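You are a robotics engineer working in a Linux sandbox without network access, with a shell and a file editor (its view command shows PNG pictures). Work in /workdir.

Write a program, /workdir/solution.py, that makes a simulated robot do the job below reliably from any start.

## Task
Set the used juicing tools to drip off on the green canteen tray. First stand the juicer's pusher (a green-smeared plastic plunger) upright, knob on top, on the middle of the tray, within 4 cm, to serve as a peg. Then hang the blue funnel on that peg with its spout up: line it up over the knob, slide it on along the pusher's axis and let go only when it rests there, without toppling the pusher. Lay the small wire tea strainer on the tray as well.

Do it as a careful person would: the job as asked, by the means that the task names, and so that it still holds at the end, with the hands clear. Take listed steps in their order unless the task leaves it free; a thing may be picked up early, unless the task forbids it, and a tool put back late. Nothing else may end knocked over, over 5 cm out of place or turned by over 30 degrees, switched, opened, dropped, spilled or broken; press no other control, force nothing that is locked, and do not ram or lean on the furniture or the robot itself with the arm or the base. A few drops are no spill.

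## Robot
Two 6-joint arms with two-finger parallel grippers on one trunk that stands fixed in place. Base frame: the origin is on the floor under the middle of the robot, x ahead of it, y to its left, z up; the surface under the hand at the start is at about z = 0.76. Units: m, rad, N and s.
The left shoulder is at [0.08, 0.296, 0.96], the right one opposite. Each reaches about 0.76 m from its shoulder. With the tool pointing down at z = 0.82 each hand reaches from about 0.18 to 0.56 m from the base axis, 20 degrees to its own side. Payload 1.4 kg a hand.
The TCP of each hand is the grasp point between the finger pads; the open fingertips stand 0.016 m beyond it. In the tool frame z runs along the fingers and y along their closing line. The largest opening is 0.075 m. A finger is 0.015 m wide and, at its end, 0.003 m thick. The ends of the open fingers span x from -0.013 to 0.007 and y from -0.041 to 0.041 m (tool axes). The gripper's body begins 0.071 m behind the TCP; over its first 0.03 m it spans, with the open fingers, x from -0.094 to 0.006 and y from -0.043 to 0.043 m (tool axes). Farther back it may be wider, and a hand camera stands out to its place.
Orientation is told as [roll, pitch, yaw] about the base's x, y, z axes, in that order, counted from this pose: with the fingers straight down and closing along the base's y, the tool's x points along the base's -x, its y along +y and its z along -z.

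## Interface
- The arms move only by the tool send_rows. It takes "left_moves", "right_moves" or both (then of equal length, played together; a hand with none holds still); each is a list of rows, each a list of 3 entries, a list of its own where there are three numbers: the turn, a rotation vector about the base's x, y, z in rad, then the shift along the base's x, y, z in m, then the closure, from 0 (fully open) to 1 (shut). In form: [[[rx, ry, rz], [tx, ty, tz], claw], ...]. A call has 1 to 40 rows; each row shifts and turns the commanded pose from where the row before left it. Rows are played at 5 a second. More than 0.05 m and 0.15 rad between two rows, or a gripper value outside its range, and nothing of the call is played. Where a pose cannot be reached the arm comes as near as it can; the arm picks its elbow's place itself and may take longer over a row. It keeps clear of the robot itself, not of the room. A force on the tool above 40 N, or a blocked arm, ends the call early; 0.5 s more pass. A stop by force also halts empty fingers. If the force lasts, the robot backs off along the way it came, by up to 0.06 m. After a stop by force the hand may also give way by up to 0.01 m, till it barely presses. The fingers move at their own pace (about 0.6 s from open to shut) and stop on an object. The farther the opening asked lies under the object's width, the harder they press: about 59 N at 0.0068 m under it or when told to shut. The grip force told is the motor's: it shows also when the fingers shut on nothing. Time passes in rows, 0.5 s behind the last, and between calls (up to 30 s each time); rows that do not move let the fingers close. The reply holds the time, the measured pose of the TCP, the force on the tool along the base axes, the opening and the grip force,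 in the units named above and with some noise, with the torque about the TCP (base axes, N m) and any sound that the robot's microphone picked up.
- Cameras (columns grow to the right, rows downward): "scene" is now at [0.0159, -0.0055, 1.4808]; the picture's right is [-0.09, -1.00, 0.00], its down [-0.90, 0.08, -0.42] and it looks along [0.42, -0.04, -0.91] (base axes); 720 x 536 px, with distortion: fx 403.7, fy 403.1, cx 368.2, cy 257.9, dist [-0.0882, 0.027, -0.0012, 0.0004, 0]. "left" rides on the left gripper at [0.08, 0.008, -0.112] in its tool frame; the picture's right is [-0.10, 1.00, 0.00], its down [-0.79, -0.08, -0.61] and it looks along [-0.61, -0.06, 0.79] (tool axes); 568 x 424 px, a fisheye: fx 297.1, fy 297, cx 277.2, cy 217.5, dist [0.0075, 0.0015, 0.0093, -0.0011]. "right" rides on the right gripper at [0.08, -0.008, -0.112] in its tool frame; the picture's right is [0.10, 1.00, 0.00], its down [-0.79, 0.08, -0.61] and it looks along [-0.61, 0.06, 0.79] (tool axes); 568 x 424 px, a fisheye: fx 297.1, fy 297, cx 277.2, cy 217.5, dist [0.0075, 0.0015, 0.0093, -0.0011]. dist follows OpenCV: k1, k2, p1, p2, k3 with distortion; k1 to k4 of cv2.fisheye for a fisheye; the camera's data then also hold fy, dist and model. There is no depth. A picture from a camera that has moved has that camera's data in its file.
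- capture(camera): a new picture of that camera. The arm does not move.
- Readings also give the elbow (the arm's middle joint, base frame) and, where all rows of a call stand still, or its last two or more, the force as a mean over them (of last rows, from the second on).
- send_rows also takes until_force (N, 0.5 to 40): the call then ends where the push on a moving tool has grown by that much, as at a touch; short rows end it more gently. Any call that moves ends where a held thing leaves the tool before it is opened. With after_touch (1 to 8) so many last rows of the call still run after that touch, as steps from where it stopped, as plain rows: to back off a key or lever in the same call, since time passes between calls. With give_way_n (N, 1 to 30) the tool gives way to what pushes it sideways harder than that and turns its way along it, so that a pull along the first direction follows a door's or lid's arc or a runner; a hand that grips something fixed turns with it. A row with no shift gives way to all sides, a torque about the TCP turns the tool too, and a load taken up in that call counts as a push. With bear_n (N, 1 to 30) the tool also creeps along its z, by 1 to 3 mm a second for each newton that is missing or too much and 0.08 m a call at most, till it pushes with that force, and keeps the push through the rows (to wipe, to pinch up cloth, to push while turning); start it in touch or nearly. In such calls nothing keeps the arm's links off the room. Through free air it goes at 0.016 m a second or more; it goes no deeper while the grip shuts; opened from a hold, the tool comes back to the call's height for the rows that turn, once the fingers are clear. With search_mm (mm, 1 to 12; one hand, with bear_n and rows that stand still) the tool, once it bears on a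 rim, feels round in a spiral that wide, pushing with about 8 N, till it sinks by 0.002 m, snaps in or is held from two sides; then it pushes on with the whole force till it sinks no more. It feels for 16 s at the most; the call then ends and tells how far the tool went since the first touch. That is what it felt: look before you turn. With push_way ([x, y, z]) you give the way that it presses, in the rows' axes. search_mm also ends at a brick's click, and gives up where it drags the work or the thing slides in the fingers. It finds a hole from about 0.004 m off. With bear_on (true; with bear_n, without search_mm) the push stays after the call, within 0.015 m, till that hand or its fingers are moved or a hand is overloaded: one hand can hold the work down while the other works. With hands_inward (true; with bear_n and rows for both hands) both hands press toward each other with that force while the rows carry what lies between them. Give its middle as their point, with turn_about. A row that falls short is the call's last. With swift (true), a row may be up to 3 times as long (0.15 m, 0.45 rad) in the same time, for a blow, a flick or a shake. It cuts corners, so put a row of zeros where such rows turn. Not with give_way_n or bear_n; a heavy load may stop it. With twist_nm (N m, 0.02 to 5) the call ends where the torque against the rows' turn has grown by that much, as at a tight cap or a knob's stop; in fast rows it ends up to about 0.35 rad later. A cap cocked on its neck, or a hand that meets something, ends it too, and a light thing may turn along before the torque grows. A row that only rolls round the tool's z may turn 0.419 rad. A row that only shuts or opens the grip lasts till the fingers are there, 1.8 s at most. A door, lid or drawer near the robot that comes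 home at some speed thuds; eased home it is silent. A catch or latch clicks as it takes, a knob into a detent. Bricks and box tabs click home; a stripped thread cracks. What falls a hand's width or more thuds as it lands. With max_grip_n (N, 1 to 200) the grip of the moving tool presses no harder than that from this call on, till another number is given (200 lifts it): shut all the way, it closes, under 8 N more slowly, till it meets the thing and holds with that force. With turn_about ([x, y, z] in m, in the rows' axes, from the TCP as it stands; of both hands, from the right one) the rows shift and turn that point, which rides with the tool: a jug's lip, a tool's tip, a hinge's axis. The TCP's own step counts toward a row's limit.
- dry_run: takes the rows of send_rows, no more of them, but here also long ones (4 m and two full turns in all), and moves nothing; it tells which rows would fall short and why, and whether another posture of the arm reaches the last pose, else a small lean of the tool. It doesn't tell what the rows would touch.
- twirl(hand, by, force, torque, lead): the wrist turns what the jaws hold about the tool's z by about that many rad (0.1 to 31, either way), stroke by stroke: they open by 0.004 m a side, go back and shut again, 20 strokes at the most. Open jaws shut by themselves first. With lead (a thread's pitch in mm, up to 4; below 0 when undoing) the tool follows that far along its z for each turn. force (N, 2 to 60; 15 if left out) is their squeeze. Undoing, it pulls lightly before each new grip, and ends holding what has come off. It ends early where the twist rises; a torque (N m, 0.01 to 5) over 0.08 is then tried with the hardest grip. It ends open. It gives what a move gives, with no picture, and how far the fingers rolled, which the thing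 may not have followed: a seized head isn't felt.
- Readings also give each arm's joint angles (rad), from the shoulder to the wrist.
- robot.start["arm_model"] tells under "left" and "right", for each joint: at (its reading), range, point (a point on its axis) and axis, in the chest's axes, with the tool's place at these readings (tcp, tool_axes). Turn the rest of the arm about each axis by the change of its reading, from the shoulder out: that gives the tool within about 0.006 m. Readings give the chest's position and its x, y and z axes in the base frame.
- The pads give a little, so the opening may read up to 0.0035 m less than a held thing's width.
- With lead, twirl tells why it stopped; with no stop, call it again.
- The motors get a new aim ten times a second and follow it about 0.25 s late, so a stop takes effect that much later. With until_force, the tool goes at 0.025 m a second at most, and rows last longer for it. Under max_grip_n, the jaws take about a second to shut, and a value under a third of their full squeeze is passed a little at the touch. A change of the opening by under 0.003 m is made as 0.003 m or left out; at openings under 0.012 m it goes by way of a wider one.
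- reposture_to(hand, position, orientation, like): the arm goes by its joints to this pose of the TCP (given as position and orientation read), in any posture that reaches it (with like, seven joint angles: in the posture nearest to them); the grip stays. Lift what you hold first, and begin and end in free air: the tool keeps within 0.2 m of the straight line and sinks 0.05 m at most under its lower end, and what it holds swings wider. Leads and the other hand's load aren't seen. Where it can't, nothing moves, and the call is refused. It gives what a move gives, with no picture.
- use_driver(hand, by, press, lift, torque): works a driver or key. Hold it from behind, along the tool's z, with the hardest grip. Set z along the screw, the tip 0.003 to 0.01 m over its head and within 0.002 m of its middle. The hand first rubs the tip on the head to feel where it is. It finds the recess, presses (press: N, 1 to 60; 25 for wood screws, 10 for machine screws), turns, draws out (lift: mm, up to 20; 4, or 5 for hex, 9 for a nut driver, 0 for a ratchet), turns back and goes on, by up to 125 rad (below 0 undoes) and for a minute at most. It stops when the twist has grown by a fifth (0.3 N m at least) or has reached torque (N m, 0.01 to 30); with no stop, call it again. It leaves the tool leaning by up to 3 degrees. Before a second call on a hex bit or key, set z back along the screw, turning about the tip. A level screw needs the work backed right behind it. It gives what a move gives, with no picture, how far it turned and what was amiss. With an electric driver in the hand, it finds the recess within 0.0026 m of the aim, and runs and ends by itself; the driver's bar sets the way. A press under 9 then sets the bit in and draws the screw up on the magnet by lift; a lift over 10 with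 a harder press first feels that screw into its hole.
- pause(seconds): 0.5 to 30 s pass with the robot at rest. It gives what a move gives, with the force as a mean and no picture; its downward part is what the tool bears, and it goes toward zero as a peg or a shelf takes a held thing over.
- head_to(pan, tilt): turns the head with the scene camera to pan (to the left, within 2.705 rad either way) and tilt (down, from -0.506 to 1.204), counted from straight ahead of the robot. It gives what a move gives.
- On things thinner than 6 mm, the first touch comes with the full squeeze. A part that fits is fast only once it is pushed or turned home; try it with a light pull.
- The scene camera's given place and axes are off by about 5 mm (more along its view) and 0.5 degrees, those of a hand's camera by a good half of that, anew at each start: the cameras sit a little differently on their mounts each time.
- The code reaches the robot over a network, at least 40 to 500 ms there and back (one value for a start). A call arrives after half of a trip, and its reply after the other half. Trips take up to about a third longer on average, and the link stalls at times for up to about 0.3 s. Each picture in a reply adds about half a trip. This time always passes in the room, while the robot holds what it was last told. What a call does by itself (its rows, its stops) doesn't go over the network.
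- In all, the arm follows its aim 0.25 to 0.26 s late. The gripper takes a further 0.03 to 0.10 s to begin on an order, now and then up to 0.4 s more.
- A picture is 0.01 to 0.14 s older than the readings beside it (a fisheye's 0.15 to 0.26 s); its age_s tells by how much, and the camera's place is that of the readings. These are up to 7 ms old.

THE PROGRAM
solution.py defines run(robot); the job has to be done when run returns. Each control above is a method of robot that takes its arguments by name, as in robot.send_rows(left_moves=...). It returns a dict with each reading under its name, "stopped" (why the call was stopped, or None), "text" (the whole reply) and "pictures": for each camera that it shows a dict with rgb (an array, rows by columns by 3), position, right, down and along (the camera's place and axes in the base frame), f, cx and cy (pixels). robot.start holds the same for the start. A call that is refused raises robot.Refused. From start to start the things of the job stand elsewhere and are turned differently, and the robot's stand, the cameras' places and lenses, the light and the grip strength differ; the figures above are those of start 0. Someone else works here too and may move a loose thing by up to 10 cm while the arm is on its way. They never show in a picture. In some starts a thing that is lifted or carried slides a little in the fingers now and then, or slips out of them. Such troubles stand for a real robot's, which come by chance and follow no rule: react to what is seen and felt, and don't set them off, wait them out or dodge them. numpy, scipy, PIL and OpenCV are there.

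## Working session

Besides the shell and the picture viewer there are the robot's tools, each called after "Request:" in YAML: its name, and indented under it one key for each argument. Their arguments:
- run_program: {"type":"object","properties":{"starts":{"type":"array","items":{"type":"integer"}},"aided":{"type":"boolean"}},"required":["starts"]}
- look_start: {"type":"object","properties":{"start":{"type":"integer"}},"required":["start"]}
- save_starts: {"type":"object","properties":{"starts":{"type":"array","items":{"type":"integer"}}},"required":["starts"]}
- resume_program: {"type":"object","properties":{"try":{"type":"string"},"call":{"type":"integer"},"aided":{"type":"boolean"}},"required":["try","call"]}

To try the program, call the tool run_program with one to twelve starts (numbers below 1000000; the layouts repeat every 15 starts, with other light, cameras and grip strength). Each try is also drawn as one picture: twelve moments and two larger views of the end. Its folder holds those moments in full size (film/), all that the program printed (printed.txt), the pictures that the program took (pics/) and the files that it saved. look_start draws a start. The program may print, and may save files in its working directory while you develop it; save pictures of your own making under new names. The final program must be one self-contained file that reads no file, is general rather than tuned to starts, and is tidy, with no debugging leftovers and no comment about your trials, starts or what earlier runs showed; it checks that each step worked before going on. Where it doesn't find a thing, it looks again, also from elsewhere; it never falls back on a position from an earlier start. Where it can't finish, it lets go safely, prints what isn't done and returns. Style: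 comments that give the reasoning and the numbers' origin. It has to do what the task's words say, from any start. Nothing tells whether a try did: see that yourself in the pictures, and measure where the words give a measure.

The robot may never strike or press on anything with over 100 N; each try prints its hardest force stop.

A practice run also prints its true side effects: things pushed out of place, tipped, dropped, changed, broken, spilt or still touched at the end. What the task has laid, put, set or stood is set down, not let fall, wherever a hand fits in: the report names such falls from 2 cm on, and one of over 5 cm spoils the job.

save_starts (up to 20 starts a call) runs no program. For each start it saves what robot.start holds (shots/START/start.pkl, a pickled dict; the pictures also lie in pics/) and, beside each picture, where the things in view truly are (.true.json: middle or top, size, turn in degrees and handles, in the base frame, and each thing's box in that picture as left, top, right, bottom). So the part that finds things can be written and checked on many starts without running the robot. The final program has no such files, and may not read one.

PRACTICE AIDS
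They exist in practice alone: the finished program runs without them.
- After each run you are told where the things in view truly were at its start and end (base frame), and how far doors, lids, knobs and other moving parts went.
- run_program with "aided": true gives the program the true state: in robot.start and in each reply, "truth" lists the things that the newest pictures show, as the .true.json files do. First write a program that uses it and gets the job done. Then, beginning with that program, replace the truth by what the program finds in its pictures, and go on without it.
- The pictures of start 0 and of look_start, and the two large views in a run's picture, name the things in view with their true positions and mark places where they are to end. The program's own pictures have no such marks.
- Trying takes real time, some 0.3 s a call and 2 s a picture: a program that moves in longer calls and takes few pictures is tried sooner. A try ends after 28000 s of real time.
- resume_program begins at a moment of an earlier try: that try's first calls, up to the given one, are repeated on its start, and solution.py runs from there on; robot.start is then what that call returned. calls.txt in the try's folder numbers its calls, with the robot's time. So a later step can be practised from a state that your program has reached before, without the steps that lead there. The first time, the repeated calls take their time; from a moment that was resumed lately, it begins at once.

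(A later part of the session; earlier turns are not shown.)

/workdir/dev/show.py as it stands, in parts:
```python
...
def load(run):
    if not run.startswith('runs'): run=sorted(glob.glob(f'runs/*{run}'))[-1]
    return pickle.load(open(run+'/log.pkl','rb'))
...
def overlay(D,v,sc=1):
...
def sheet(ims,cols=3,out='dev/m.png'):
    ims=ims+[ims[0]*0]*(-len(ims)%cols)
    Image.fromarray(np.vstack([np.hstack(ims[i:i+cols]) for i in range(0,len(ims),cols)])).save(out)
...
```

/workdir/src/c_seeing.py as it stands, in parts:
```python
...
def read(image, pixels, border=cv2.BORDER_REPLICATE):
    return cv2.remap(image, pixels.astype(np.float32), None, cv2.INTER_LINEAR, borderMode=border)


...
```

```bash
cd /workdir && cat src/c_seeing.py
```

```text
# ---------------------------------------------------------------------------------------------
# Seeing: the contours of the shapes are fitted to the edges in the pictures

class View:
    """One picture, with the camera's pose as far as it is known."""

    def __init__(self, picture):
        axes = np.array([picture["right"], picture["down"], picture["along"]], float).T
        self.pose = self.stated = frame(picture["position"], Rotation.from_matrix(axes).as_matrix())
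        self.things = {}    # those that may hide one another
        self.likenesses = {}
        self.lens = np.array([[picture["f"], 0, picture["cx"]],
                              [0, picture["fy"], picture["cy"]], [0, 0, 1]], float)
        self.dist = np.array(picture["dist"], float)
        self.fisheye = picture["model"] == "fisheye"
        # Steel and robot are grey, so the nearly grey pixels give the camera's colour cast.
        rgb = picture["rgb"].astype(np.float32) / 255
        top, low = rgb.max(2), rgb.min(2)
        grey = rgb[(low > 0.75 * top) & (top > 0.15) & (top < 0.9)]
        if len(grey):
            rgb = np.clip(rgb / np.median(grey / grey.mean(1, keepdims=True), axis=0), 0, 1)
        rgb = cv2.GaussianBlur(rgb, (0, 0), 0.6)
        self.hsv = cv2.cvtColor(rgb, cv2.COLOR_RGB2HSV)
        # Lightness counts less than colour: reflections change it most.
        self.lab = cv2.cvtColor(rgb, cv2.COLOR_RGB2Lab) * np.float32([0.6, 1, 1])
        self.usable = cv2.erode((top > 0).astype(np.uint8), np.ones((5, 5)), borderValue=0)

    @property
    def position(self):
        return self.pose[:3, 3]

    def colour(self, low_hue, high_hue, saturation):
        h, s, v = cv2.split(self.hsv)
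        return np.float32((h > low_hue) & (h < high_hue) & (s > saturation) & (v > 0.12))

    def likeness_at(self, kind, points):
        """How much the picture looks like this kind of thing at the points, from 0 to 1."""
        if kind not in self.likenesses:
            self.likenesses[kind] = kind.likeness(self) * self.usable
        return read(self.likenesses[kind], self.project(np.array(points, ndmin=3)),
                    cv2.BORDER_CONSTANT)

    def project(self, points):
        x, y, z = np.moveaxis((points - self.position) @ self.pose[:3, :3], -1, 0)
        k = self.dist
        if self.fisheye:
            radius = np.hypot(x, y) + 1e-12
            angle = np.arctan2(radius, z)
            scale = angle * np.polyval([*k[::-1], 1], np.minimum(angle, 1.4) ** 2) / radius
            u, v = x * scale, y * scale
        else:
            x, y = x / np.maximum(z, 1e-3), y / np.maximum(z, 1e-3)
            square = x * x + y * y
            scale = np.polyval([k[4], k[1], k[0], 1], np.minimum(square, 2))
            u = x * scale + 2 * k[2] * x * y + k[3] * (square + 2 * x * x)
            v = y * scale + 2 * k[3] * x * y + k[2] * (square + 2 * y * y)
        return np.stack([u, v], -1) * self.lens[[0, 1], [0, 1]] + self.lens[:2, 2]

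    def rays(self, pixels):
        undistort = cv2.fisheye.undistortPoints if self.fisheye else cv2.undistortPoints
        flat = undistort(np.reshape(pixels, (-1, 1, 2)).astype(float), self.lens, self.dist)
        rays = np.c_[flat[:, 0], np.ones(len(flat))] @ self.pose[:3, :3].T
        return rays / norm(rays, axis=1)[:, None]

    def at_height(self, pixels, z):
        rays = self.rays(pixels)
        return self.position + rays * ((z - self.position[2]) / rays[:, 2:])

    def mask_fingers(self, fingers):
        """Leave out what the fingers hide, with a margin of 4 pixels."""
        for edges in fingers.edges:
            corners = self.project(placed(fingers.pose, np.concatenate(edges)))
            hull = cv2.convexHull(corners.round().astype(np.int32))
            cv2.fillConvexPoly(self.usable, hull, 0)
            cv2.polylines(self.usable, [hull], True, 0, 8)

    def mask_balls(self, balls):
        """Leave out what these balls hide."""
        for ball in balls:
            way = ball[:3] - self.position
            if way @ self.pose[:3, 2] > 1.5 * ball[3]:
                across = np.linalg.svd(way[None])[2][1:]
                rim = self.project(ball[:3] + ring(ball[3], 0, 12)[:, :2] @ across)
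                cv2.fillConvexPoly(self.usable, rim.round().astype(np.int32), 0)

    def outline(self, thing):
        """The thing's contour in view: points (own frame), pixels, outward normals (picture)."""
        metres_per_pixel = norm(thing.position - self.position) / self.lens[0, 0]
        eye = placed(inv(thing.pose), self.position)
        points, ways = thing.contour(eye, np.clip(2.5 * metres_per_pixel, 0.002, 0.004))
        pixels = self.project(placed(thing.pose, points))
        ways = self.project(placed(thing.pose, points + 1e-4 * ways)) - pixels
        normals = np.c_[-ways[:, 1], ways[:, 0]] / (norm(ways, axis=1)[:, None] + 1e-12)
        seen = read(self.usable, pixels[None], cv2.BORDER_CONSTANT)[0] > 0
        for solid in self.things.values():
            if isinstance(solid, Turned) and solid is not thing:
                back = inv(solid.pose)
                seen &= ~solid.hides(placed(back @ thing.pose, points), placed(back, self.position))
        return points[seen], pixels[seen], normals[seen]

    def contrast(self, thing, pixels, normals):
        """How strongly the picture shows a contour of the thing across the normals there."""
        def fall(inner, outer):
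            change = (read(self.lab, pixels + inner * normals)
                      - read(self.lab, pixels + outer * normals))
            return norm(change, axis=-1) if thing.tint is None else change @ thing.tint

        if thing.wires:     # a wire is brighter or darker than both its sides
            scale = self.lens[0, 0] / norm(thing.position - self.position)
            return np.max([fall(0, -half) + fall(0, half) - fall(-half, half)
                           for half in 1 + scale * np.array(thing.wires)], axis=0) / 2
        return np.maximum(fall(-0.6, 0.6), 0)

    def best_shift(self, thing, span):
        """The shift (pixels, up to span) that lays the contour best on the picture, and the
        match there: 0 for no edge at all, towards 1 for a sharp one all along."""
        _, pixels, normals = self.outline(thing)
        if len(pixels) == 0:
            return np.zeros(2), 0.0
        steps = 1.5 * np.arange(-(span // 1.5), span // 1.5 + 1)
        shifts, stride = grid(steps, steps), 1 + len(pixels) // 150
        moved, normals = pixels[::stride] + shifts[:, None], normals[::stride]
        # An edge that crosses the contour is no evidence for it.
        strength = np.maximum(self.contrast(thing, moved, normals)
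                              - self.contrast(Thing, moved, normals[:, ::-1] * [1, -1]), 0)
        match = (strength / (strength + 2)).sum(1) / max(len(normals), 30)
        best = np.argmax(match * (1 - 0.15 * (norm(shifts, axis=1) / (span + 1)) ** 2))
        return shifts[best], match[best]

    def match(self, thing):
        return self.best_shift(thing, 0)[1]

    def find_edges(self, thing, reach):
        """For each contour point the best edge within reach (pixels), and a weight for it.

        Over a long reach single points go astray, so the contour is first shifted as a whole.
        """
        points, pixels, normals = self.outline(thing)
        if len(points) == 0:
            return points, pixels, normals, np.zeros(0)
        belief = 1
        if reach > 8:
            shift, match = self.best_shift(thing, reach)
            pixels, reach, belief = pixels + shift, reach // 4 + 1, match > thing.least_match
        offsets = np.arange(-reach - 0.5, reach + 0.6, 0.5)
        across = pixels + offsets[:, None, None] * normals
        along = normals[:, ::-1] * [1, -1]
        strength = np.mean([self.contrast(thing, across + k * along, normals)
                            for k in (-1.5, 0, 1.5)], axis=0)
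        before, here, after = strength[:-2], strength[1:-1], strength[2:]
        weight = belief * here / (here + 3) * ((here > before) & (here >= after))
        best = (weight * np.exp(-0.7 * (offsets[1:-1, None] / reach) ** 2)).argmax(0)
        pick = best, np.arange(len(points))
        summit = 0.25 * (before - after) / np.minimum(before - 2 * here + after, -1e-6)
        offset = offsets[best + 1] + np.clip(summit[pick], -0.25, 0.25)
        return points, pixels + offset[:, None] * normals, normals, weight[pick]


def read(image, pixels, border=cv2.BORDER_REPLICATE):
    return cv2.remap(image, pixels.astype(np.float32), None, cv2.INTER_LINEAR, borderMode=border)


def slack(shift, height, tilt, spin):
    """How far a pose may be off: level, in height (m), in tilt and round the vertical (deg).
    It is kept as the stiffness of a spring that holds the pose."""
    return np.diag(np.maximum([shift, shift, height, *np.array([tilt, tilt, spin]) * DEG], 1e-5) ** -2)


def resting(thing):
    """The slack of a thing that rests on a level top."""
    return slack(0.01, 0, 0, 0 if thing.round else 5)


def carried(thing):
    return slack(0.008, 0.008, 4, 0 if thing.round else 4)


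def pinched(thing, tool):
    """The slack of a thing between the pads, which can slide and swing only along them."""
    axes = tool[:3, :3].T
    lever = np.cross(np.eye(3), thing.position - tool[:3, 3])
    at_tool = np.block([[axes, axes @ lever], [0 * axes, axes]])
    return at_tool.T @ np.diag(np.r_[0.004, 0.001, 0.004, 2 * DEG, 4 * DEG, 2 * DEG] ** -2) @ at_tool


def align(pairs, free, reaches=(7, 5, 3, 3, 2)):
    """Correct the poses of the views and things in free (each with its slack) by least squares,
    so that for every (view, thing) of pairs the contour lies on the edges."""
    column = {body: slice(6 * i, 6 * i + 6) for i, body in enumerate(free)}
    expected = {body: body.pose for body in free}
    stiffness = block_diag(*free.values())
    for reach in reaches:
        matches = [(view, thing, *view.find_edges(thing, reach)) for view, thing in pairs]
        for _ in range(3):
            normal = stiffness.copy()
            pull = stiffness @ np.concatenate([step_between(b.pose, expected[b]) for b in free])
            for view, thing, points, edges, normals, weight in matches:
                world = placed(thing.pose, points)
                probes = view.project(world + 1e-5 * np.eye(4, 3)[:, None])
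                across = ((probes - edges) * normals).sum(2)
                miss, slope = across[3], (across[:3] - across[3]).T / 1e-5
                jacobian = np.zeros((len(points), len(pull)))
                for body, sign in ((thing, 1), (view, -1)):
                    if body in free:
                        moment = np.cross(world - body.position, slope)
                        jacobian[:, column[body]] = sign * np.c_[slope, moment]
                # Edges far from the contour belong to something else (Cauchy weights).
                trust = weight ** 2 / (1 + (3 * miss / reach) ** 2)
                normal += jacobian.T @ (jacobian * trust[:, None])
                pull -= jacobian.T @ (trust * miss)
            change = np.linalg.solve(normal, pull)
            for body in free:
                body.pose = stepped(body.pose, change[column[body]])


def align_best(body, starts, pairs, free, reaches):
    """Align from each of these poses of one body, and keep the outcome that matches best.
    The first is the expected one, which wins unless another is clearly better."""
    before, outcomes = {each: each.pose for each in free}, []
    for start in starts:
        for each, pose in (before | {body: start}).items():
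            each.pose = pose
        align(pairs, free, reaches)
        outcomes.append((sum(view.match(thing) for view, thing in pairs) - 0.04 * bool(outcomes),
                         {each: each.pose for each in free}))
    for each, pose in max(outcomes, key=lambda outcome: outcome[0])[1].items():
        each.pose = pose


def slide_onto_edges(view, thing, span):
    """Shift the thing level to where its contour fits the picture best; returns the match."""
    shift, match = view.best_shift(thing, span)
    middle = placed(thing.pose, thing.middle)
    thing.pose = shifted(thing.pose, view.at_height(view.project(middle) + shift, middle[2])[0]
                         - middle)
    return match


def largest_patch(mask):
    """The pixels of the largest connected patch of a mask, small gaps closed."""
    mask = cv2.morphologyEx(mask.astype(np.uint8), cv2.MORPH_OPEN, np.ones((3, 3)))
    mask = cv2.morphologyEx(mask, cv2.MORPH_CLOSE, np.ones((5, 5)))
    count, labels, stats, _ = cv2.connectedComponentsWithStats(mask)
    if count < 2:
        return np.zeros((0, 2))
    return np.argwhere(labels == 1 + stats[1:, cv2.CC_STAT_AREA].argmax())[:, ::-1]


def find_tray(view):
    pixels = largest_patch(Tray.likeness(view))
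    if len(pixels) < 3000:      # the tray covers some 25000 pixels of the head camera's picture
        return None
    points = view.at_height(pixels, COUNTER_Z + 0.02)
    middle, sides, angle = cv2.minAreaRect(points[:, :2].astype(np.float32))
    heading = ((angle + 90 * (sides[0] > sides[1]) + 90) % 180 - 90) * DEG
    tray = Tray(frame([*middle, COUNTER_Z], turn(heading * UP)))
    align([(view, tray)], {tray: slack(0.05, 0, 0, 10)}, (30, 30, 15, 8, 8, 4, 3))
    return tray if view.match(tray) > tray.sure_match else None


def candidates(views, kind, height, room):
    """The places within the arms' reach where the views show most of this kind of thing's look.

    Each picture is spread out on a level plane at the height of the thing's middle.  There the
    thing lies at the same place in all of them, while taller and lower things do not.
    """
    cell = 0.004
    xs, ys = np.arange(0.14, 0.86, cell), np.arange(-0.45, 0.6, cell)
    points = grid(xs, ys, [height]).reshape(len(xs), len(ys), 3)
    plan = sum(view.likeness_at(kind, points) for view in views)
    blob = (cv2.GaussianBlur(plan, (0, 0), 0.6 * kind.size / cell)
            - cv2.GaussianBlur(plan, (0, 0), 1.4 * kind.size / cell))
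    peaks = (blob == cv2.dilate(blob, np.ones((9, 9)))) & (blob > 0.05)
    points = points[peaks][np.argsort(-blob[peaks])]
    return points[room.gaps_to_boxes(points) > 0][:5]
```

```bash
cd /workdir && cat src/f_scene.py; cat dev/logfoot.py dev/show.py dev/rig.py dev/t7.py dev/hist.py; ls dev runs | head -150
```

```text
# ---------------------------------------------------------------------------------------------
# What is known about the counter

class Scene:
    """The things and the obstacles, in the frame that the head camera sets."""

    def __init__(self, robot, hands):
        self.robot, self.hands = robot, hands
        self.head_error = np.eye(4)
        self.things = {}    # by kind
        self.boxes = []

    def other(self, hand):
        return self.hands[hand is self.hands[0]]

    def view(self, owner=None):
        """A new picture from a hand's camera or else the head's, with the robot masked out."""
        if owner:
            view = owner.view()
        else:
            view = View(self.robot.capture(camera="scene")["pictures"]["scene"])
            view.pose = view.stated @ self.head_error
        return self.prepare(view, owner)

    def prepare(self, view, owner):
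        for hand in self.hands:
            if hand is owner:
                hand.mask_gripper(view)
            else:
                view.mask_balls(hand.body() * [1, 1, 1, 1.15])
        view.things = self.things
        return view

    def room(self, hand, *without):
        """What the hand has to keep clear of, the other arm included."""
        other = self.other(hand).body()
        boxes = np.stack([other[:, :3] - other[:, 3:], other[:, :3] + other[:, 3:]], 1)
        return Room([*self.boxes, *boxes], [t for t in self.things.values() if t not in without])

    def fence_off(self, head, tray):
        """Mark what the arms keep out of.  The job needs nothing behind the tray, where the cups
        stand, or right of it, where the sealer is.  The juicer is told by its green lid."""
        x, y = tray.position[:2]
        self.boxes = [[(x + 0.195, -1, 0), (2, y + 0.2, 1.15)],
                      [(x - 0.14, -1, 0), (2, y - 0.24, 1.18)],
                      [(0, 0.56, 0), (2, 2, 2)],                # the partition on the left
                      [(-1, -1, 0), (0.14, 1, 0.86)]]           # the robot's own stand
        lid = largest_patch(Pusher.likeness(head))
        if len(lid):    # the lid's skirt is 0.15 m up; the body is 0.02 m wider, 0.24 m tall
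            x, y = head.at_height(lid, COUNTER_Z + 0.15)[:, :2].min(0) - 0.02
            self.boxes.append([(x, y, 0), (x + 0.32, y + 0.22, COUNTER_Z + 0.24)])
            dbg('lid', (np.r_[x, y] + 0.02 - tray.position[:2]).round(3), len(lid))

    def survey(self, kinds):
        """Look for these kinds of things with all three cameras; returns those not found."""
        head, *lookouts = views = [self.view(owner) for owner in (None, *self.hands)]
        trays = [tray for tray in (find_tray(head), self.things.get(Tray)) if tray]
        if not trays:
            return kinds
        tray = self.things[Tray] = max(trays, key=head.match)
        if not self.boxes:
            self.fence_off(head, tray)
        # The tray's rim, which all cameras see, tells where each of them truly is.
        free = {view: slack(0.01, 0.01, 3, 3) for view in lookouts}
        align([(view, tray) for view in lookouts], free, (45, 45, 20, 8, 8, 4))
        free |= {head: slack(0.005, 0.008, 0.5, 0.5), tray: slack(0.02, 0, 0, 5)}
        align([(view, tray) for view in views], free, (5, 3))
        missing = [kind for kind in kinds if not self.find(kind, views)]
        seen = [self.things[kind] for kind in kinds if kind not in missing]
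        free |= {thing: resting(thing) for thing in seen}
        align([(view, thing) for view in views for thing in (tray, *seen)], free, (12, 6, 4, 3, 2))
        self.head_error = inv(head.stated) @ head.pose
        for hand, view in zip(self.hands, lookouts):
            hand.adopt(view)
        record('survey', views, self.things.values(), self.hands)
        return missing

    def find(self, kind, views):
        """Confirm the thing where it was last, or else search the counter for it."""
        def weigh(thing):
            pairs = [(view, thing) for view in views]
            align(pairs, {thing: resting(thing)}, (10, 5, 3, 2))
            if kind is Strainer:        # the rim fits whichever way the faint handle points
                thing.pose = max(thing.pose @ np.array(spun(np.eye(4), 3)),
                                 key=lambda pose: sum(view.match(kind(pose)) for view in views))
                align(pairs, {thing: resting(thing)}, (5, 3, 2))
            dbg('evidence', kind.name, thing.position.round(3), round(tilt_of(thing.pose) / DEG), round(thing.evidence(views), 2))
            return thing.evidence(views)

        def best_guess(point, rests):
            guesses = [(view, kind(shifted(rest, [*point[:2], COUNTER_Z])))
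                       for view in views for rest in rests]
            matches = [slide_onto_edges(view, guess, 12) for view, guess in guesses]
            return guesses[np.argmax(matches)][1]

        thing, funnel = self.things.get(kind), self.things.get(Funnel)
        if kind is Pusher and funnel and funnel.hangs:      # which hides most of it
            thing = Pusher(frame([*funnel.position[:2], COUNTER_Z + Tray.floor]))
            weigh(thing)
        elif thing is None or weigh(thing) < 0.75:          # chance has only one try here
            self.things.pop(kind, None)
            room = Room(self.boxes, self.things.values())
            guesses = [best_guess(point, rests) for rests in kind.rests() for point in
                       candidates(views, kind, COUNTER_Z + placed(rests[0], kind.middle)[2], room)]
            evidence = [weigh(guess) for guess in guesses]
            if max(evidence, default=0) < 1:
                return False
            thing = guesses[np.argmax(evidence)]
        self.things[kind] = thing
        return True

    def watch(self, hand, thing):
        """Measure the hand against the thing that it is about to take; False if that is gone."""
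        view = self.view(hand)
        free = {view: slack(0.005, 0.005, 1.5, 1.5), thing: resting(thing)}
        align_best(thing, thing.lookalikes(), [(view, thing), (view, self.things[Tray])], free,
                   (36, 12, 6, 4, 3, 2))
        record('watch ' + thing.name, [view], self.things.values(), self.hands)
        dbg('match', round(view.match(thing), 2))
        if view.match(thing) < thing.sure_match:
            return False
        hand.adopt(view)
        return True

    def find_in_hand(self, hand, view):
        """Fit the load in the picture of the hand's camera.  It may have slid in the fingers,
        and a pinch lets it swing about the closing line most easily."""
        load = hand.load
        if not hand.holds:
            raise Setback(f"the {load.name} has slipped out of the fingers")
        starts = [hand.pose @ frame(axes=turn([0, swing * DEG, 0])) @ inv(hand.grip)
                  for swing in sorted(range(-48, 49, 8), key=abs)]
        align_best(load, starts, [(view, load)], {load: pinched(load, hand.pose)},
                   (24, 12, 6, 4, 3, 2))
        match = view.match(load)
        dbg('in hand', round(match, 2), 'width', hand.opening, 'slid', (step_between(inv(hand.grip), inv(hand.pose) @ load.pose)[3:] / DEG).round(0), (1000 * (placed(inv(hand.pose) @ load.pose, hand.grip[:3, 3]))).round(0))
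        if match < 0.75 * load.sure_match:      # from so near, small faults of the shape show
            load.pose = hand.pose @ inv(hand.grip)
            raise Setback(f"the {load.name} does not sit in the fingers as it should")
        hand.adopt(view)

    def follow(self, hand, base):
        """Measure the load in the hand, and both against the tray and what it is to rest on."""
        load, tray, other = hand.load, self.things[Tray], self.other(hand)
        own, head, witness = views = [self.view(owner) for owner in (hand, None, other)]
        self.find_in_hand(hand, own)
        free = {own: slack(0.008, 0.008, 1.5, 1.5), witness: slack(0.004, 0.004, 1, 1)}
        if load.wires:
            # Wire is too faint from afar, so the hand's camera has to find its own place.  The
            # arm's error may have changed by 0.025 m on the way, which is much from so near.
            marks = [(own, self.things[kind]) for kind in (Tray, Funnel) if kind in self.things]
            starts = [shifted(own.pose, 0.015 * way) for way in [0, *np.eye(3), *-np.eye(3)]]
            align_best(own, starts, [*marks, (witness, tray)], free, (45, 30, 18, 8, 4))
            load.pose = own.pose @ inv(hand.mount) @ inv(hand.grip)
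        else:   # the base joins in later: a wide search would go astray on the half hidden peg
            align([(view, thing) for view in views for thing in (tray, load)],
                  free | {load: carried(load)}, (30, 18, 8))
        things = {load: carried(load), tray: slack(0.005, 0, 0, 1), base: slack(0.002, 0, 0, 1)}
        align([(view, thing) for view in views for thing in things], free | things, (5, 3, 2))
        hand.adopt(own)
        other.adopt(witness)
        record('follow ' + load.name, views, self.things.values(), self.hands)
        if max(view.match(base) for view in views) < 0.3:       # more than chance edges give
            raise Setback(f"the {base.name} is not where it was")


# ---- practice logging
import pickle as _pk, traceback as _tb
_LOG=[]; _EV=[]
def _pack(rep):
    r=dict(rep)
    if r.get('pictures'):
        r['pictures']={k:dict(v,rgb=cv2.imencode('.png',v['rgb'],[cv2.IMWRITE_PNG_COMPRESSION,1])[1]) for k,v in r['pictures'].items()}
    return r
class _Spy:
    def __init__(s,robot):
        s._r=robot; s.start=robot.start; s.Refused=robot.Refused; _LOG.append(('start',{},_pack(robot.start)))
    def __getattr__(s,n):
        f=getattr(s._r,n)
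        def g(**kw):
            rep=f(**kw); _LOG.append((n,kw,_pack(rep))); return rep
        return g
_print=print
def print(*a):
    _print(f'[{len(_LOG)-1}]',*a)
def dbg(*a):
    _EV.append((len(_LOG)-1,' '.join(str(x) for x in a)))
_FITS=[]
_vinit=View.__init__
def _vi(self,picture):
    _vinit(self,picture); self.call=len(_LOG)-1
View.__init__=_vi
def record(tag,views,things,hands=()):
    _FITS.append(dict(tag=tag,call=len(_LOG)-1,things={t.name:t.pose.copy() for t in things},
        hands={h.side:(h.pose,h.reading,h.aim) for h in hands},
        views=[dict(call=v.call,pose=v.pose.copy(),out={t.name:v.outline(t)[1].astype(np.float32) for t in things},
                    sup={t.name:round(v.support(t),2) for t in things}) for v in views]))
_run=run
def run(robot):
    try: _run(_Spy(robot))
    except Exception: _print(_tb.format_exc()[-1500:])
    finally:
        _pk.dump(dict(log=_LOG,ev=_EV,fits=_FITS),open('log.pkl','wb'))

def _support(self, thing):
    """The share of the contour in view that lies on an edge."""
    points, edges, normals, weight = self.find_edges(thing, 3)
    miss = ((self.project(placed(thing.pose, points)) - edges) * normals).sum(1)
    return np.sum((np.abs(miss) < 1.1) & (weight > 0.25)) / max(len(points), 40)
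View.support=_support
"""show.py RUN [ev] [fits i j ...]: events, errors against the truth, overlays"""
import pickle,sys,glob
exec(open('dev/t1.py').read().split("if __name__")[0])
from PIL import Image
np.set_printoptions(suppress=True,linewidth=200)
def load(run):
    if not run.startswith('runs'): run=sorted(glob.glob(f'runs/*{run}'))[-1]
    return pickle.load(open(run+'/log.pkl','rb'))
def pic(D,call,name=None):
    P=D['log'][call][2]['pictures']; k=name or list(P)[0]; return k,dict(P[k],rgb=cv2.imdecode(P[k]['rgb'],1))
def overlay(D,v,sc=1):
    k,p=pic(D,v['call']); im=cv2.resize(p['rgb'],None,fx=sc,fy=sc,interpolation=cv2.INTER_CUBIC)
    for n,px in v['out'].items():
        for q in (px+.5)*sc:
            if 0<=q[0]<im.shape[1] and 0<=q[1]<im.shape[0]: im[int(q[1]),int(q[0])]=(255,0,0)
    if k!='scene': im=im[::-1,::-1].copy()
    else: im=im[int(40*sc):int(464*sc),int(60*sc):int(628*sc)].copy()
    cv2.putText(im,f"{v['call']} {k} "+' '.join(f'{n[0]}{s}' for n,s in v['sup'].items()),(40,15),0,.5,(255,255,0))
    return im
def sheet(ims,cols=3,out='dev/m.png'):
    ims=ims+[ims[0]*0]*(-len(ims)%cols)
    Image.fromarray(np.vstack([np.hstack(ims[i:i+cols]) for i in range(0,len(ims),cols)])).save(out)
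def tr(D,call):
    return {t['name'].split()[-1]:t for t in D['log'][call][2].get('truth',[]) if t['name'] in('juicer pusher','funnel','tea strainer','canteen tray')}
if __name__=='__main__':
    D=load(sys.argv[1]); a=sys.argv[2:]
    if not a or a[0]=='ev':
        lo,hi=(int(a[1]),int(a[2])) if len(a)>2 else (0,9999)
        rows=[(c,1,t) for c,t in D['ev']]
        for i,f in enumerate(D['fits']):
            T=truthposes(D['log'][f['call']][2].get('truth',[]))
            rows.append((f['call'],0,f"FIT{i} {f['tag']} "+' '.join(f"{n[0]}{(1e3*(p[:3,3]-T[n][:3,3])).round(0).astype(int).tolist()}" for n,p in f['things'].items() if n in T)+' sup '+' | '.join(' '.join(f'{n[0]}{s}' for n,s in v['sup'].items() if s) for v in f['views'])))
        for c,_,t in sorted(rows,key=lambda r:r[:2]):
            if lo<=c<=hi:
                if t.startswith('lower'): t+=' '+' '.join(f"{n[0]}{x['centre']}{x['tilt']}" for n,x in tr(D,c).items() if n in('pusher','funnel') and x['centre'][1]<.05)
                print(c,t)
    else:
        sheet([overlay(D,v) for i in a[1:] for v in D['fits'][int(i)]['views']])
"""offline rig: rebuilds views of recorded fits"""
import pickle,sys,glob,time
exec(open('dev/show.py').read().split("if __name__=='__main__':\n    D=load")[0])
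for f in sorted(glob.glob('src/[d-z]_*.py')): exec(open(f).read())
def dbg(*a): pass
def record(*a): pass
class Fake:
    def __init__(s,D):
        s.D=D; s.start=dict(D['log'][0][2]); s.start['pictures']={k:pic(D,0,k)[1] for k in s.start['pictures']}; s.calls={}
    def at(s,f):
        s.calls={pic(s.D,v['call'])[0]:v['call'] for v in f['views']}
    def capture(s,camera):
        return dict(pictures={camera:pic(s.D,s.calls[camera])[1]})
KIND={'pusher':Pusher,'funnel':Funnel,'strainer':Strainer,'tray':Tray}
def opening(D,call,side):
    while side+'_grip_width' not in D['log'][call][2]: call-=1
    return D['log'][call][2][side+'_grip_width']
def views_of(D,f):
    """views with recorded poses and masks, and the things"""
    job=Job(Fake(D)); job.robot.at(f); job.things.update({KIND[n]:KIND[n](p) for n,p in f['things'].items()}); out={}
    for h in job.hands:
        pose,h.reading,h.aim=f['hands'][h.side]; h.error=inv(h.reading)@pose; h.opening=opening(D,f['call'],h.side)
    for v in f['views']:
        k,p=pic(D,v['call']); V=View(p); V.pose=v['pose']; V.call=v['call']
        out[k]=job.scene.prepare(V,next((h for h in job.hands if h.side==k),None))
    return job,out
exec(open('dev/rig.py').read())
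def dbg(*a):
    if '-v' in sys.argv or a[0]!='evidence': print('   ',*a)
Fake.Refused=Exception
for run in sorted(glob.glob('runs/'+sys.argv[1])):
    D=load(run); f=D['fits'][0]; job,V=views_of(D,f); job.things.clear()
    for h in job.hands: h.error=np.eye(4); h.calibrate()
    t0=time.time(); miss=job.scene.survey([Funnel,Pusher,Strainer]); T=truthposes(D['log'][f['call']][2]['truth'])
    print(run,miss,' '.join(f"{t.name[0]}{(1e3*(t.position-T[t.name][:3,3])).round(0)}" for t in job.things.values() if t.name in T),round(time.time()-t0,1))
    job.move=lambda thing,base,places,heights:job.choose(thing,base,places,heights[0])
    for s in(job.stand_pusher,job.hang_funnel,job.lay_strainer):
        t0=time.time()
        try: s(); print('      ',round(time.time()-t0,1),'s')
        except (KeyError,Setback) as e: print('   !!',repr(e))
        if s==job.stand_pusher: job.things[Pusher].pose=frame([*job.things[Tray].position[:2],.764])
        if s==job.hang_funnel: job.things[Funnel].pose=frame([*job.things[Tray].position[:2],.764+.0875])
"""hist.py RUN lo hi: per call readings and truth"""
exec(open('dev/show.py').read().split("if __name__=='__main__':\n    D=load")[0])
D=load(sys.argv[1])
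for i in range(int(sys.argv[2]),int(sys.argv[3])+1):
    n,kw,r=D['log'][i]
    if n=='capture': print(i,'cap',kw['camera']); continue
    side='left' if 'left_moves' in kw else 'right'; rows=kw.get(side+'_moves',[])
    T=tr(D,i); P=np.array(r[side+'_position']); k=min((k for k in T if k!='tray'),key=lambda k:norm(T[k]['centre']-P+[0,0,.04]),default=None)
    print(i,r['t'],side[0],len(rows),'d',(np.sum([x[1] for x in rows],0)*1e3).round(1),'r',(np.sum([x[0] for x in rows],0)/DEG).round(1),'pos',(P*1e3).round(1),'F',r[side+'_ft_force'],'w',r[side+'_grip_width'],k and f"{k[0]}{T[k]['centre']} {T[k]['tilt']}",r['stopped'] or '')
dev:
build.py
c.png
crop.py
e1.py
e2.py
ed.py
explore_head.py
fit1.py
fit2.py
fit3.py
fit4.py
fit5.py
hist.py
l.png
lag.py
lib.py
logfoot.py
low.py
m.png
m0.png
m1.png
m2.png
m3.png
mont.py
reach.py
replay.py
rig.py
rp1.py
show.py
summ.py
support.py
t1.py
t10.py
t12.py
t13.py
t2.py
t3.py
t4.py
t5.py
t6.py
t7.py
t8.py
t9.py
trk.py
vis.py
z1.py
z2.py

runs:
002_start7
003_start11
003_start3
004_start3
005_start0
005_start1
005_start11
005_start2
005_start4
005_start5
006_start1
006_start10
006_start11
006_start12
006_start13
006_start14
006_start6
006_start7
006_start8
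006_start9
007_start15
007_start16
007_start17
007_start18
007_start19
007_start20
007_start21
007_start22
007_start23
007_start24
007_start25
007_start26
008_start27
008_start28
008_start29
008_start30
008_start31
008_start32
008_start33
008_start34
008_start35
008_start36
008_start37
008_start38
009_start28
009_start37
009_start39
009_start40
009_start41
009_start42
009_start43
009_start44
009_start45
009_start46
009_start47
009_start48
```

```bash
cd /workdir && python3 dev/show.py runs/009_start40 ev 100 150 | cut -c1-220; python3 dev/hist.py runs/009_start40 120 136 | cut -c1-260
```

```text
105 lowered -3.2 after 11 p[0.422, -0.092, 0.838]2 f[0.413, -0.091, 0.914]2
109 FIT16 follow funnel t[-4, -8, 0] f[0, -8, 1] p[-3, -7, 1] s[-2, -8, 0] sup t0.96 f0.64 p0.18 | t0.98 f0.94 p0.2 s0.63 | t0.99 f0.96 p0.63 s0.52
109 in hand 0.51 width 0.0145 slid [0. 0. 0.] [-0.  0.  0.]
109 rests True [ 4.4 -2.1 -1.5 -1.  -0.8 -0.6]
112 route [[0.25, 0.35, 1.07]] 0.02
117 FIT17 survey f[-1, -9, 5] p[-4, -8, 0] s[-3, -9, 0] sup t0.98 f0.92 p0.15 s0.68 | t0.83 f0.95 p0.86 s0.84 | t0.89 f0.67 p0.86 s0.69
117 evidence funnel [ 0.418 -0.101  0.851] 0 1.47
117 evidence pusher [ 0.415 -0.101  0.764] 0 0.89
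117 evidence strainer [0.285 0.193 0.76 ] 0 1.34
117 plan left 0.039 0.036 lean 10 head 89
117 route [[0.25, 0.363, 1.084], [0.286, 0.32, 0.978], [0.286, 0.27, 0.858]] 0.027
120 FIT18 watch strainer f[-1, -9, 5] p[-4, -8, 0] s[-1, -8, 0] sup t0.38 s0.79
120 match 0.55
122 FIT19 watch strainer f[-1, -9, 5] p[-4, -8, 0] s[3, -8, 0] sup t0.25 s0.79
122 match 0.56
124 FIT20 watch strainer f[-1, -9, 5] p[-4, -8, 0] s[5, -8, 0] sup t0.1 s0.66
124 match 0.59
133 route [[0.294, 0.314, 0.95], [0.25, 0.35, 1.07], [0.25, 0.35, 1.07]] 0.024
138 FIT21 survey f[-2, -10, 5] p[-6, -9, 0] s[-5, -10, 0] sup t0.99 f0.92 p0.12 s0.67 | t0.88 f0.94 p0.84 s0.88 | t0.9 f0.68 p0.87 s0.7
138 evidence funnel [ 0.417 -0.102  0.851] 0 1.43
138 evidence pusher [ 0.414 -0.102  0.764] 0 0.93
138 evidence strainer [0.283 0.192 0.76 ] 0 1.34
138 plan left 0.039 0.036 lean 10 head 89
138 route [[0.259, 0.35, 1.08], [0.284, 0.319, 0.978], [0.284, 0.269, 0.858]] 0.027
141 FIT22 watch strainer f[-2, -10, 5] p[-6, -9, 0] s[0, -8, 0] sup t0.35 s0.74
141 match 0.55
143 FIT23 watch strainer f[-2, -10, 5] p[-6, -9, 0] s[5, -7, 0] sup t0.25 s0.68
143 match 0.58
145 FIT24 watch strainer f[-2, -10, 5] p[-6, -9, 0] s[8, -8, 0] sup t0.05 s0.75
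145 match 0.63
149 route [[0.245, 0.319, 0.953], [0.22, 0.33, 1.02], [0.22, 0.33, 1.02]] 0.026
120 cap left
121 178.2 l 5 d [  1.2   6.6 -20.8] r [-1.3  0.6  0.3] pos [279.2 273.5 817.4] F [-0.9, -1.4, 2.0] w 0.0451 s[0.289, 0.249, 0.784] 0 
122 cap left
123 180.4 l 5 d [  5.1   0.7 -25.8] r [-1.4  0.4  0. ] pos [285.8 275.1 791.2] F [-0.2, -0.2, 1.4] w 0.0451 s[0.289, 0.249, 0.784] 0 
124 cap left
125 182.4 l 4 d [  1.1  -3.  -17.5] r [-0.9  0.6 -0.8] pos [286.3 272.9 778.2] F [-2.8, 1.7, 11.2] w 0.0451 s[0.289, 0.249, 0.784] 0 
126 183.6 l 3 d [ 0.9 -0.2 -4.6] r [ 0.5 -0.4 -0.1] pos [286.4 273.  778.1] F [-4.2, 3.1, 16.5] w 0.0451 s[0.289, 0.249, 0.784] 0 
127 184.8 l 3 d [ 0.8 -0.3 -4.5] r [ 0.5 -0.4 -0.2] pos [286.5 272.9 778. ] F [-3.5, 7.0, 23.5] w 0.0452 s[0.289, 0.249, 0.784] 0 
128 185.9 l 3 d [ 0.7 -0.2 -4.4] r [ 0.5 -0.4 -0.2] pos [286.4 273.  777.8] F [-2.8, 10.3, 29.6] w 0.0452 s[0.289, 0.249, 0.784] 0 
129 187.1 l 3 d [ 0.8 -0.3 -4.2] r [ 0.5 -0.4 -0.1] pos [284.9 272.7 776.1] F [-3.8, 11.2, 32.3] w 0.0452 s[0.289, 0.249, 0.784] 0 
130 188.3 l 3 d [ 2.2  0.  -2.4] r [ 0.5 -0.9 -0. ] pos [282.6 271.9 778.8] F [0.0, 1.2, 2.3] w 0.0451 s[0.289, 0.249, 0.784] 0 stopped in row 3 (left hand): the force on the tool passed its limit at 44 N (the readings are from after the stop); the commanded p
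131 189.5 l 3 d [0. 0. 0.] r [0. 0. 0.] pos [285.5 272.7 778.4] F [0.0, 0.4, 1.7] w 0.0451 s[0.289, 0.249, 0.784] 0 
132 191.6 l 8 d [ 0.9  7.2 50. ] r [0. 0. 0.] pos [283.7 276.  821.4] F [-0.5, -0.4, -1.6] w 0.0451 s[0.289, 0.249, 0.784] 0 
133 192.7 r 0 d 0.0 r 0.0 pos [ 240.6 -239.9 1070. ] F [-0.3, -0.8, 0.4] w 0.075 f[0.409, -0.09, 0.913] 4 
134 199.3 l 28 d [-15.8  74.6 239.1] r [  17.1  -31.8 -108.6] pos [ 270.2  355.4 1060.4] F [0.4, 0.1, -1.5] w 0.0451 s[0.289, 0.249, 0.784] 0 
135 200.7 l 3 d [0. 0. 0.] r [0. 0. 0.] pos [ 270.2  354.9 1060.7] F [0.6, 0.5, -0.7] w 0.075 s[0.289, 0.249, 0.784] 0 
136 cap scene
```

```bash
cd /workdir && for s in 46 47 28; do echo == $s; python3 dev/show.py runs/009_start$s ev 10 62 | grep -v evidence | cut -c1-200;  python3 dev/hist.py runs/009_start$s 22 30 | cut -c1-230; done
```

```text
== 46
11 FIT1 watch pusher f[8, 0, 0] p[9, 2, 0] s[8, 1, 0] sup p0.98
11 match 0.74
13 FIT2 watch pusher f[8, 0, 0] p[9, 1, 0] s[8, 1, 0] sup p0.97
13 match 0.73
15 FIT3 watch pusher f[8, 0, 0] p[9, 1, 0] s[8, 1, 0] sup p0.91
15 match 0.71
19 FIT4 watch pusher f[8, 0, 0] p[9, -2, 0] s[8, 1, 0] sup p0.92
19 match 0.73
21 width 0.0307
27 route [[0.561, 0.22, 1.056], [0.25, 0.35, 1.07], [0.25, 0.35, 1.07]] 0.024
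32 FIT5 survey f[7, -1, 0] s[7, 0, 0] sup t0.98 f0.97 s0.42 | t0.96 f0.94 s0.9 | t0.98 f0.86 s0.49
33 route [[0.22, 0.33, 1.02]] 0.025
38 FIT6 survey f[7, -1, 0] s[7, 0, 0] sup t0.98 f0.67 s0.42 | t0.99 f0.22 s0.67 | t0.97 f0.72 s0.5
39 route [[0.24, 0.22, 1.06]] 0.024
41 route [[0.27, -0.12, 1.07]] 0.03
46 FIT7 survey t[3, 3, 0] f[7, -1, 0] s[7, 0, 0] p[44, 61, 38] sup t0.95 f0.51 s0.51 p0.97 | t0.99 f0.34 s0.31 p0.97 | t0.99 f0.51 s0.54 p0.88
46 plan left 0.0 0.061 lean 55 head -106
46 route [[0.564, 0.09, 0.885]] 0.025
49 FIT8 watch pusher t[3, 3, 0] f[7, -1, 0] s[7, 0, 0] p[43, 63, 38] sup t0.78 p0.96
49 match 0.71
51 FIT9 watch pusher t[3, 3, 0] f[7, -1, 0] s[7, 0, 0] p[44, 61, 38] sup t0.78 p0.93
51 match 0.69
53 FIT10 watch pusher t[3, 3, 0] f[7, -1, 0] s[7, 0, 0] p[42, 62, 40] sup t0.82 p0.91
53 match 0.7
59 route [[0.22, 0.33, 1.02]] 0.02
61 route [[0.25, -0.25, 1.06]] 0.026
22 46.6 l 7 d [ 0.  0. 42.] r [0. 0. 0.] pos [691.4 213.  912.2] F [1.8, -0.4, -3.1] w 0.0311 p[0.692, 0.216, 0.836] 1 
23 48.2 l 5 d [ 4.6 -0.1 26.6] r [-0.4 -2.9  0. ] pos [695.9 212.9 938.8] F [1.5, 0.3, -2.5] w 0.0 p[0.642, 0.138, 0.809] 68 stopped in row 5 (left hand): the held thing left the tool; the commanded pose is now the measured one
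24 49.5 l 3 d [0. 0. 0.] r [0. 0. 0.] pos [694.8 213.5 936.8] F [-0.3, 0.4, -0.5] w 0.0 p[0.647, 0.147, 0.791] 84 
25 51.5 l 3 d [0. 0. 0.] r [0. 0. 0.] pos [694.7 213.  936.9] F [0.1, 0.5, 0.0] w 0.0601 p[0.647, 0.147, 0.791] 84 
26 54.0 l 9 d [-33.8   5.9  50. ] r [0. 0. 0.] pos [664.6 218.  982.8] F [5.2, -1.3, 0.2] w 0.0601 p[0.647, 0.147, 0.791] 84 
27 55.1 r 0 d 0.0 r 0.0 pos [ 242.  -239.2 1071.1] F [1.2, -0.6, 0.1] w 0.075 f[0.413, 0.222, 0.822] 0 
28 60.9 l 23 d [-419.5  131.2   82.4] r [ 11.8  37.7 -14.5] pos [ 244.7  348.9 1069.2] F [0.0, -0.8, -2.2] w 0.0601 s[0.299, 0.314, 0.784] 0 
29 62.4 l 3 d [0. 0. 0.] r [0. 0. 0.] pos [ 244.5  348.9 1069.3] F [0.6, -0.5, -1.7] w 0.075 s[0.299, 0.314, 0.784] 0 
30 cap scene
== 47
11 FIT1 watch pusher f[2, 5, 0] p[-2, -4, 0] s[3, 2, 0] sup p0.98
11 match 0.75
14 FIT2 watch pusher f[2, 5, 0] p[-1, -4, 0] s[3, 2, 0] sup p0.89
14 match 0.75
17 FIT3 watch pusher f[2, 5, 0] p[-1, -4, 0] s[3, 2, 0] sup p0.95
17 match 0.75
19 FIT4 watch pusher f[2, 5, 0] p[-1, -4, 0] s[3, 2, 0] sup p0.96
19 match 0.78
20 width 0.0308
23 in hand 0.76 width 0.0308 slid [-0.  0. -0.] [ 0. -0. -0.]
23 place 0.058 [ 0.     0.     0.004  0.     0.    -1.047]
23 route [[0.603, 0.124, 0.975], [0.49, -0.085, 0.941], [0.49, -0.135, 0.941]] 0.03
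28 route [[0.25, 0.35, 1.07]] 0.027
33 FIT5 survey f[3, 3, 0] s[3, 0, 0] p[-5, -68, 41] sup t0.91 f0.99 s0.41 p0.94 | t0.93 f0.92 s0.95 p0.78 | t0.98 f0.88 s0.81 p0.93
34 route [[0.22, 0.33, 1.02]] 0.028
39 FIT6 survey f[4, 0, 0] s[5, 0, 0] p[-5, -72, 41] sup t0.92 f0.99 s0.54 p0.91 | t0.85 f0.96 s0.95 p0.82 | t0.99 f0.94 s0.73 p0.96
40 route [[0.24, 0.22, 1.06]] 0.027
42 route [[0.27, -0.12, 1.07]] 0.03
47 FIT7 survey t[-2, 0, 0] f[3, -1, 0] s[2, 0, 0] p[-6, -73, 41] sup t1.0 f0.99 s0.57 p0.95 | t0.98 f0.92 s0.73 p0.93 | t0.97 f0.87 s0.75 p0.83
48 route [[0.25, 0.35, 1.07]] 0.027
50 route [[0.24, -0.24, 1.07]] 0.03
55 FIT8 survey f[6, -1, 0] s[7, -2, 0] p[-3, -72, 41] sup t0.98 f0.99 s0.46 p0.93 | t0.88 f0.99 s0.96 p0.76 | t0.99 f0.89 s0.76 p0.78
56 route [[0.22, 0.33, 1.02]] 0.029
61 FIT9 survey f[7, -4, 0] s[8, -4, 0] p[-2, -77, 41] sup t0.94 f0.99 s0.52 p0.92 | t0.81 f0.94 s0.99 p0.84 | t0.98 f0.93 s0.8 p0.88
61 plan left 0.039 0.041 lean 30 head -83
61 route [[0.344, 0.189, 0.858]] 0.03
22 46.1 l 5 d [ 3.5 -1.4 26.3] r [-0.9 -2.7 -0. ] pos [648.4 174.  957.3] F [0.4, 0.5, -2.5] w 0.0308 p[0.653, 0.177, 0.874] 0 
23 cap left
24 52.1 l 20 d [-166.3 -304.8  -17.6] r [  1.1   2.3 -60.1] pos [560.   54.7 976.9] F [2.0, -1.4, 0.4] w 0.0 f[0.491, 0.176, 0.822] 0 stopped in row 8 (left hand): the held thing left the tool; the commanded pose is now the measur
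25 53.4 l 3 d [0. 0. 0.] r [0. 0. 0.] pos [560.1  55.2 976.4] F [0.8, 0.2, 0.2] w 0.0 f[0.491, 0.176, 0.822] 0 
26 55.0 l 3 d [0. 0. 0.] r [0. 0. 0.] pos [560.   55.  976.4] F [-0.3, 0.7, -0.1] w 0.0599 f[0.491, 0.176, 0.822] 0 
27 57.5 l 9 d [-35.5  -5.8  50. ] r [0. 0. 0.] pos [ 525.4   48.8 1016.6] F [-0.2, 1.1, -3.6] w 0.0599 f[0.491, 0.176, 0.822] 0 
28 58.7 r 0 d 0.0 r 0.0 pos [ 241.3 -240.1 1071.4] F [0.7, -0.3, -0.3] w 0.075 s[0.338, 0.186, 0.784] 0 
29 63.2 l 19 d [-267.9  300.    55.2] r [  5.9  44.4 -32.1] pos [ 255.5  349.5 1078.8] F [0.7, -2.1, -0.8] w 0.0599 s[0.338, 0.186, 0.784] 0 
30 64.6 l 3 d [0. 0. 0.] r [0. 0. 0.] pos [ 255.4  349.  1078.9] F [-1.2, -0.6, -1.7] w 0.0749 s[0.338, 0.186, 0.784] 0 
== 28
11 FIT1 watch pusher f[-4, 0, 0] p[-2, -7, 0] s[-4, 1, 0] sup t0.68 p0.96
11 match 0.72
13 FIT2 watch pusher f[-4, 0, 0] p[-1, -7, 0] s[-4, 1, 0] sup t0.48 p0.92
13 match 0.69
15 FIT3 watch pusher f[-4, 0, 0] p[-2, -8, 0] s[-4, 1, 0] sup t0.5 p0.79
15 match 0.69
17 FIT4 watch pusher f[-4, 0, 0] p[-2, -6, 0] s[-4, 1, 0] sup t0.4 p0.88
17 match 0.73
19 width 0.0305
22 in hand 0.7 width 0.0305 slid [-0.  0.  0.] [-0.  0.  0.]
22 place 0.055 [ 0.     0.     0.004  0.     0.    -0.698]
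22 route [[0.511, 0.078, 0.973], [0.436, -0.09, 0.941], [0.436, -0.14, 0.941]] 0.03
26 FIT5 follow pusher t[-6, 1, 0] f[-4, 0, 0] p[-3, 1, -3] s[-4, 1, 0] sup t0.98 p0.86 | t0.96 p0.98 s0.85 | t1.0 f0.84 p0.96 s0.51
26 in hand 0.78 width 0.0305 slid [-1. -1.  1.] [ 0.  0. -3.]
30 FIT6 follow pusher t[-6, 1, 0] f[-4, 0, 0] p[-3, 0, -3] s[-4, 1, 0] sup t0.97 p0.82 | t0.96 p0.96 s0.81 | t1.0 f0.84 p0.94 s0.51
30 in hand 0.79 width 0.0305 slid [ 0. -0. -0.] [ 0.  0. -1.]
31 again the left arm was stopped: stopped in row 4 (left hand): the held thing left the tool; the commanded pose is now the measured one
38 route [[0.25, 0.35, 1.07]] 0.027
43 FIT7 survey f[-4, -1, 0] s[-4, 0, 0] p[-3, -1, -4] sup t0.98 f0.96 s0.79 p0.94 | t0.9 f0.94 s0.8 p1.0 | t1.0 f0.86 s0.59 p0.92
43 plan left 0.061 0.058 lean 55 head -50
43 route [[0.41, -0.111, 0.961]] 0.028
46 FIT8 watch pusher t[-6, 0, 0] f[-4, -1, 0] s[-4, 0, 0] p[-2, -5, -4] sup t0.66 p0.98
46 match 0.76
48 FIT9 watch pusher t[-6, 0, 0] f[-4, -1, 0] s[-4, 0, 0] p[-6, 0, -4] sup t0.84 p0.89
48 match 0.76
50 FIT10 watch pusher t[-6, 0, 0] f[-4, -1, 0] s[-4, 0, 0] p[-6, 2, -4] sup t0.87 p0.82
50 match 0.76
52 FIT11 watch pusher t[-6, 0, 0] f[-4, -1, 0] s[-4, 0, 0] p[-5, 3, -4] sup t0.88 p0.8
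52 match 0.77
54 width 0.0306
57 in hand 0.8 width 0.0306 slid [-0. -1.  0.] [-1. -0. -1.]
57 place 0.045 [0.    0.    0.004 0.    0.    0.   ]
57 route [[0.439, -0.145, 0.943], [0.436, -0.142, 0.94], [0.436, -0.142, 0.94]] 0.03
61 FIT12 follow pusher t[-6, 0, 0] f[-4, -1, 0] s[-4, 0, 0] p[-6, 3, 1] sup t0.98 p0.9 | t0.95 s0.8 p0.97 | t0.99 f0.71 s0.67 p0.84
61 in hand 0.82 width 0.0306 slid [ 0. -0.  0.] [ 0. -0. -0.]
22 cap left
23 54.7 l 19 d [-189.1 -269.2  -17.3] r [  0.5   2.3 -40.5] pos [ 434.9 -131.8  955.7] F [-3.2, 5.4, -2.4] w 0.0305 p[0.438, -0.119, 0.871] 1 
24 cap left
25 cap scene
26 cap right
27 58.4 l 4 d [ -0.6 -18.7   3.7] r [-1.  -0.   0.3] pos [ 435.2 -152.1  959.2] F [-2.5, 5.7, -2.5] w 0.0305 p[0.439, -0.14, 0.875] 1 
28 cap left
29 cap scene
30 cap right
```

```bash
cd /workdir && ls runs/009_start46 runs/009_start46/film && cat runs/009_start46/printed.txt runs/009_start47/printed.txt | cut -c1-200; python3 - <<'E'
exec(open('dev/show.py').read().split("if __name__=='__main__':\n    D=load")[0])
ims=[]
for r,fs in (('009_start46',[7]),('009_start47',[7])):
    D=load('runs/'+r)
    for i in fs: ims+=[overlay(D,v) for v in D['fits'][i]['views']]
D=load('runs/009_start40')
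ims+=[overlay(D,v) for i in (18,19,20) for v in D['fits'][i]['views']]
sheet(ims)
E
```

```text
runs/009_start46:
calls.txt
film
film.png
log.pkl
pics
printed.txt
solution.py

runs/009_start46/film:
00_0s.png
01_37s.png
02_61s.png
03_77s.png
04_100s.png
05_129s.png
06_160s.png
07_226s.png
08_284s.png
09_363s.png
10_436s.png
11_469s.png
[26] Could not stand the pusher on the middle of the tray yet: the left arm was stopped: stopped in row 5 (left hand): the held thing left the tool; the commanded pose is now the measured one
[58] Could not stand the pusher on the middle of the tray yet: something holds the left hand back
[66] Could not stand the pusher on the middle of the tray yet: neither hand can move the pusher
[74] Could not stand the pusher on the middle of the tray yet: neither hand can move the pusher
[82] Could not stand the pusher on the middle of the tray yet: neither hand can move the pusher
[154] Could not lay the strainer on the tray yet: the left hand has no free way
[222] Could not lay the strainer on the tray yet: the left hand has no free way
[233] Could not lay the strainer on the tray yet: the strainer is not where it was
[241] Could not lay the strainer on the tray yet: neither hand can move the strainer
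[249] Could not lay the strainer on the tray yet: neither hand can move the strainer
[255] Not done: stand the pusher on the middle of the tray; hang the funnel on the pusher; lay the strainer on the tray
[27] Could not stand the pusher on the middle of the tray yet: the left arm was stopped: stopped in row 8 (left hand): the held thing left the tool; the commanded pose is now the measured one
[33] Could not stand the pusher on the middle of the tray yet: neither hand can move the pusher
[39] Could not stand the pusher on the middle of the tray yet: neither hand can move the pusher
[47] Could not stand the pusher on the middle of the tray yet: neither hand can move the pusher
[55] Could not stand the pusher on the middle of the tray yet: neither hand can move the pusher
[111] Not done: stand the pusher on the middle of the tray; hang the funnel on the pusher
```

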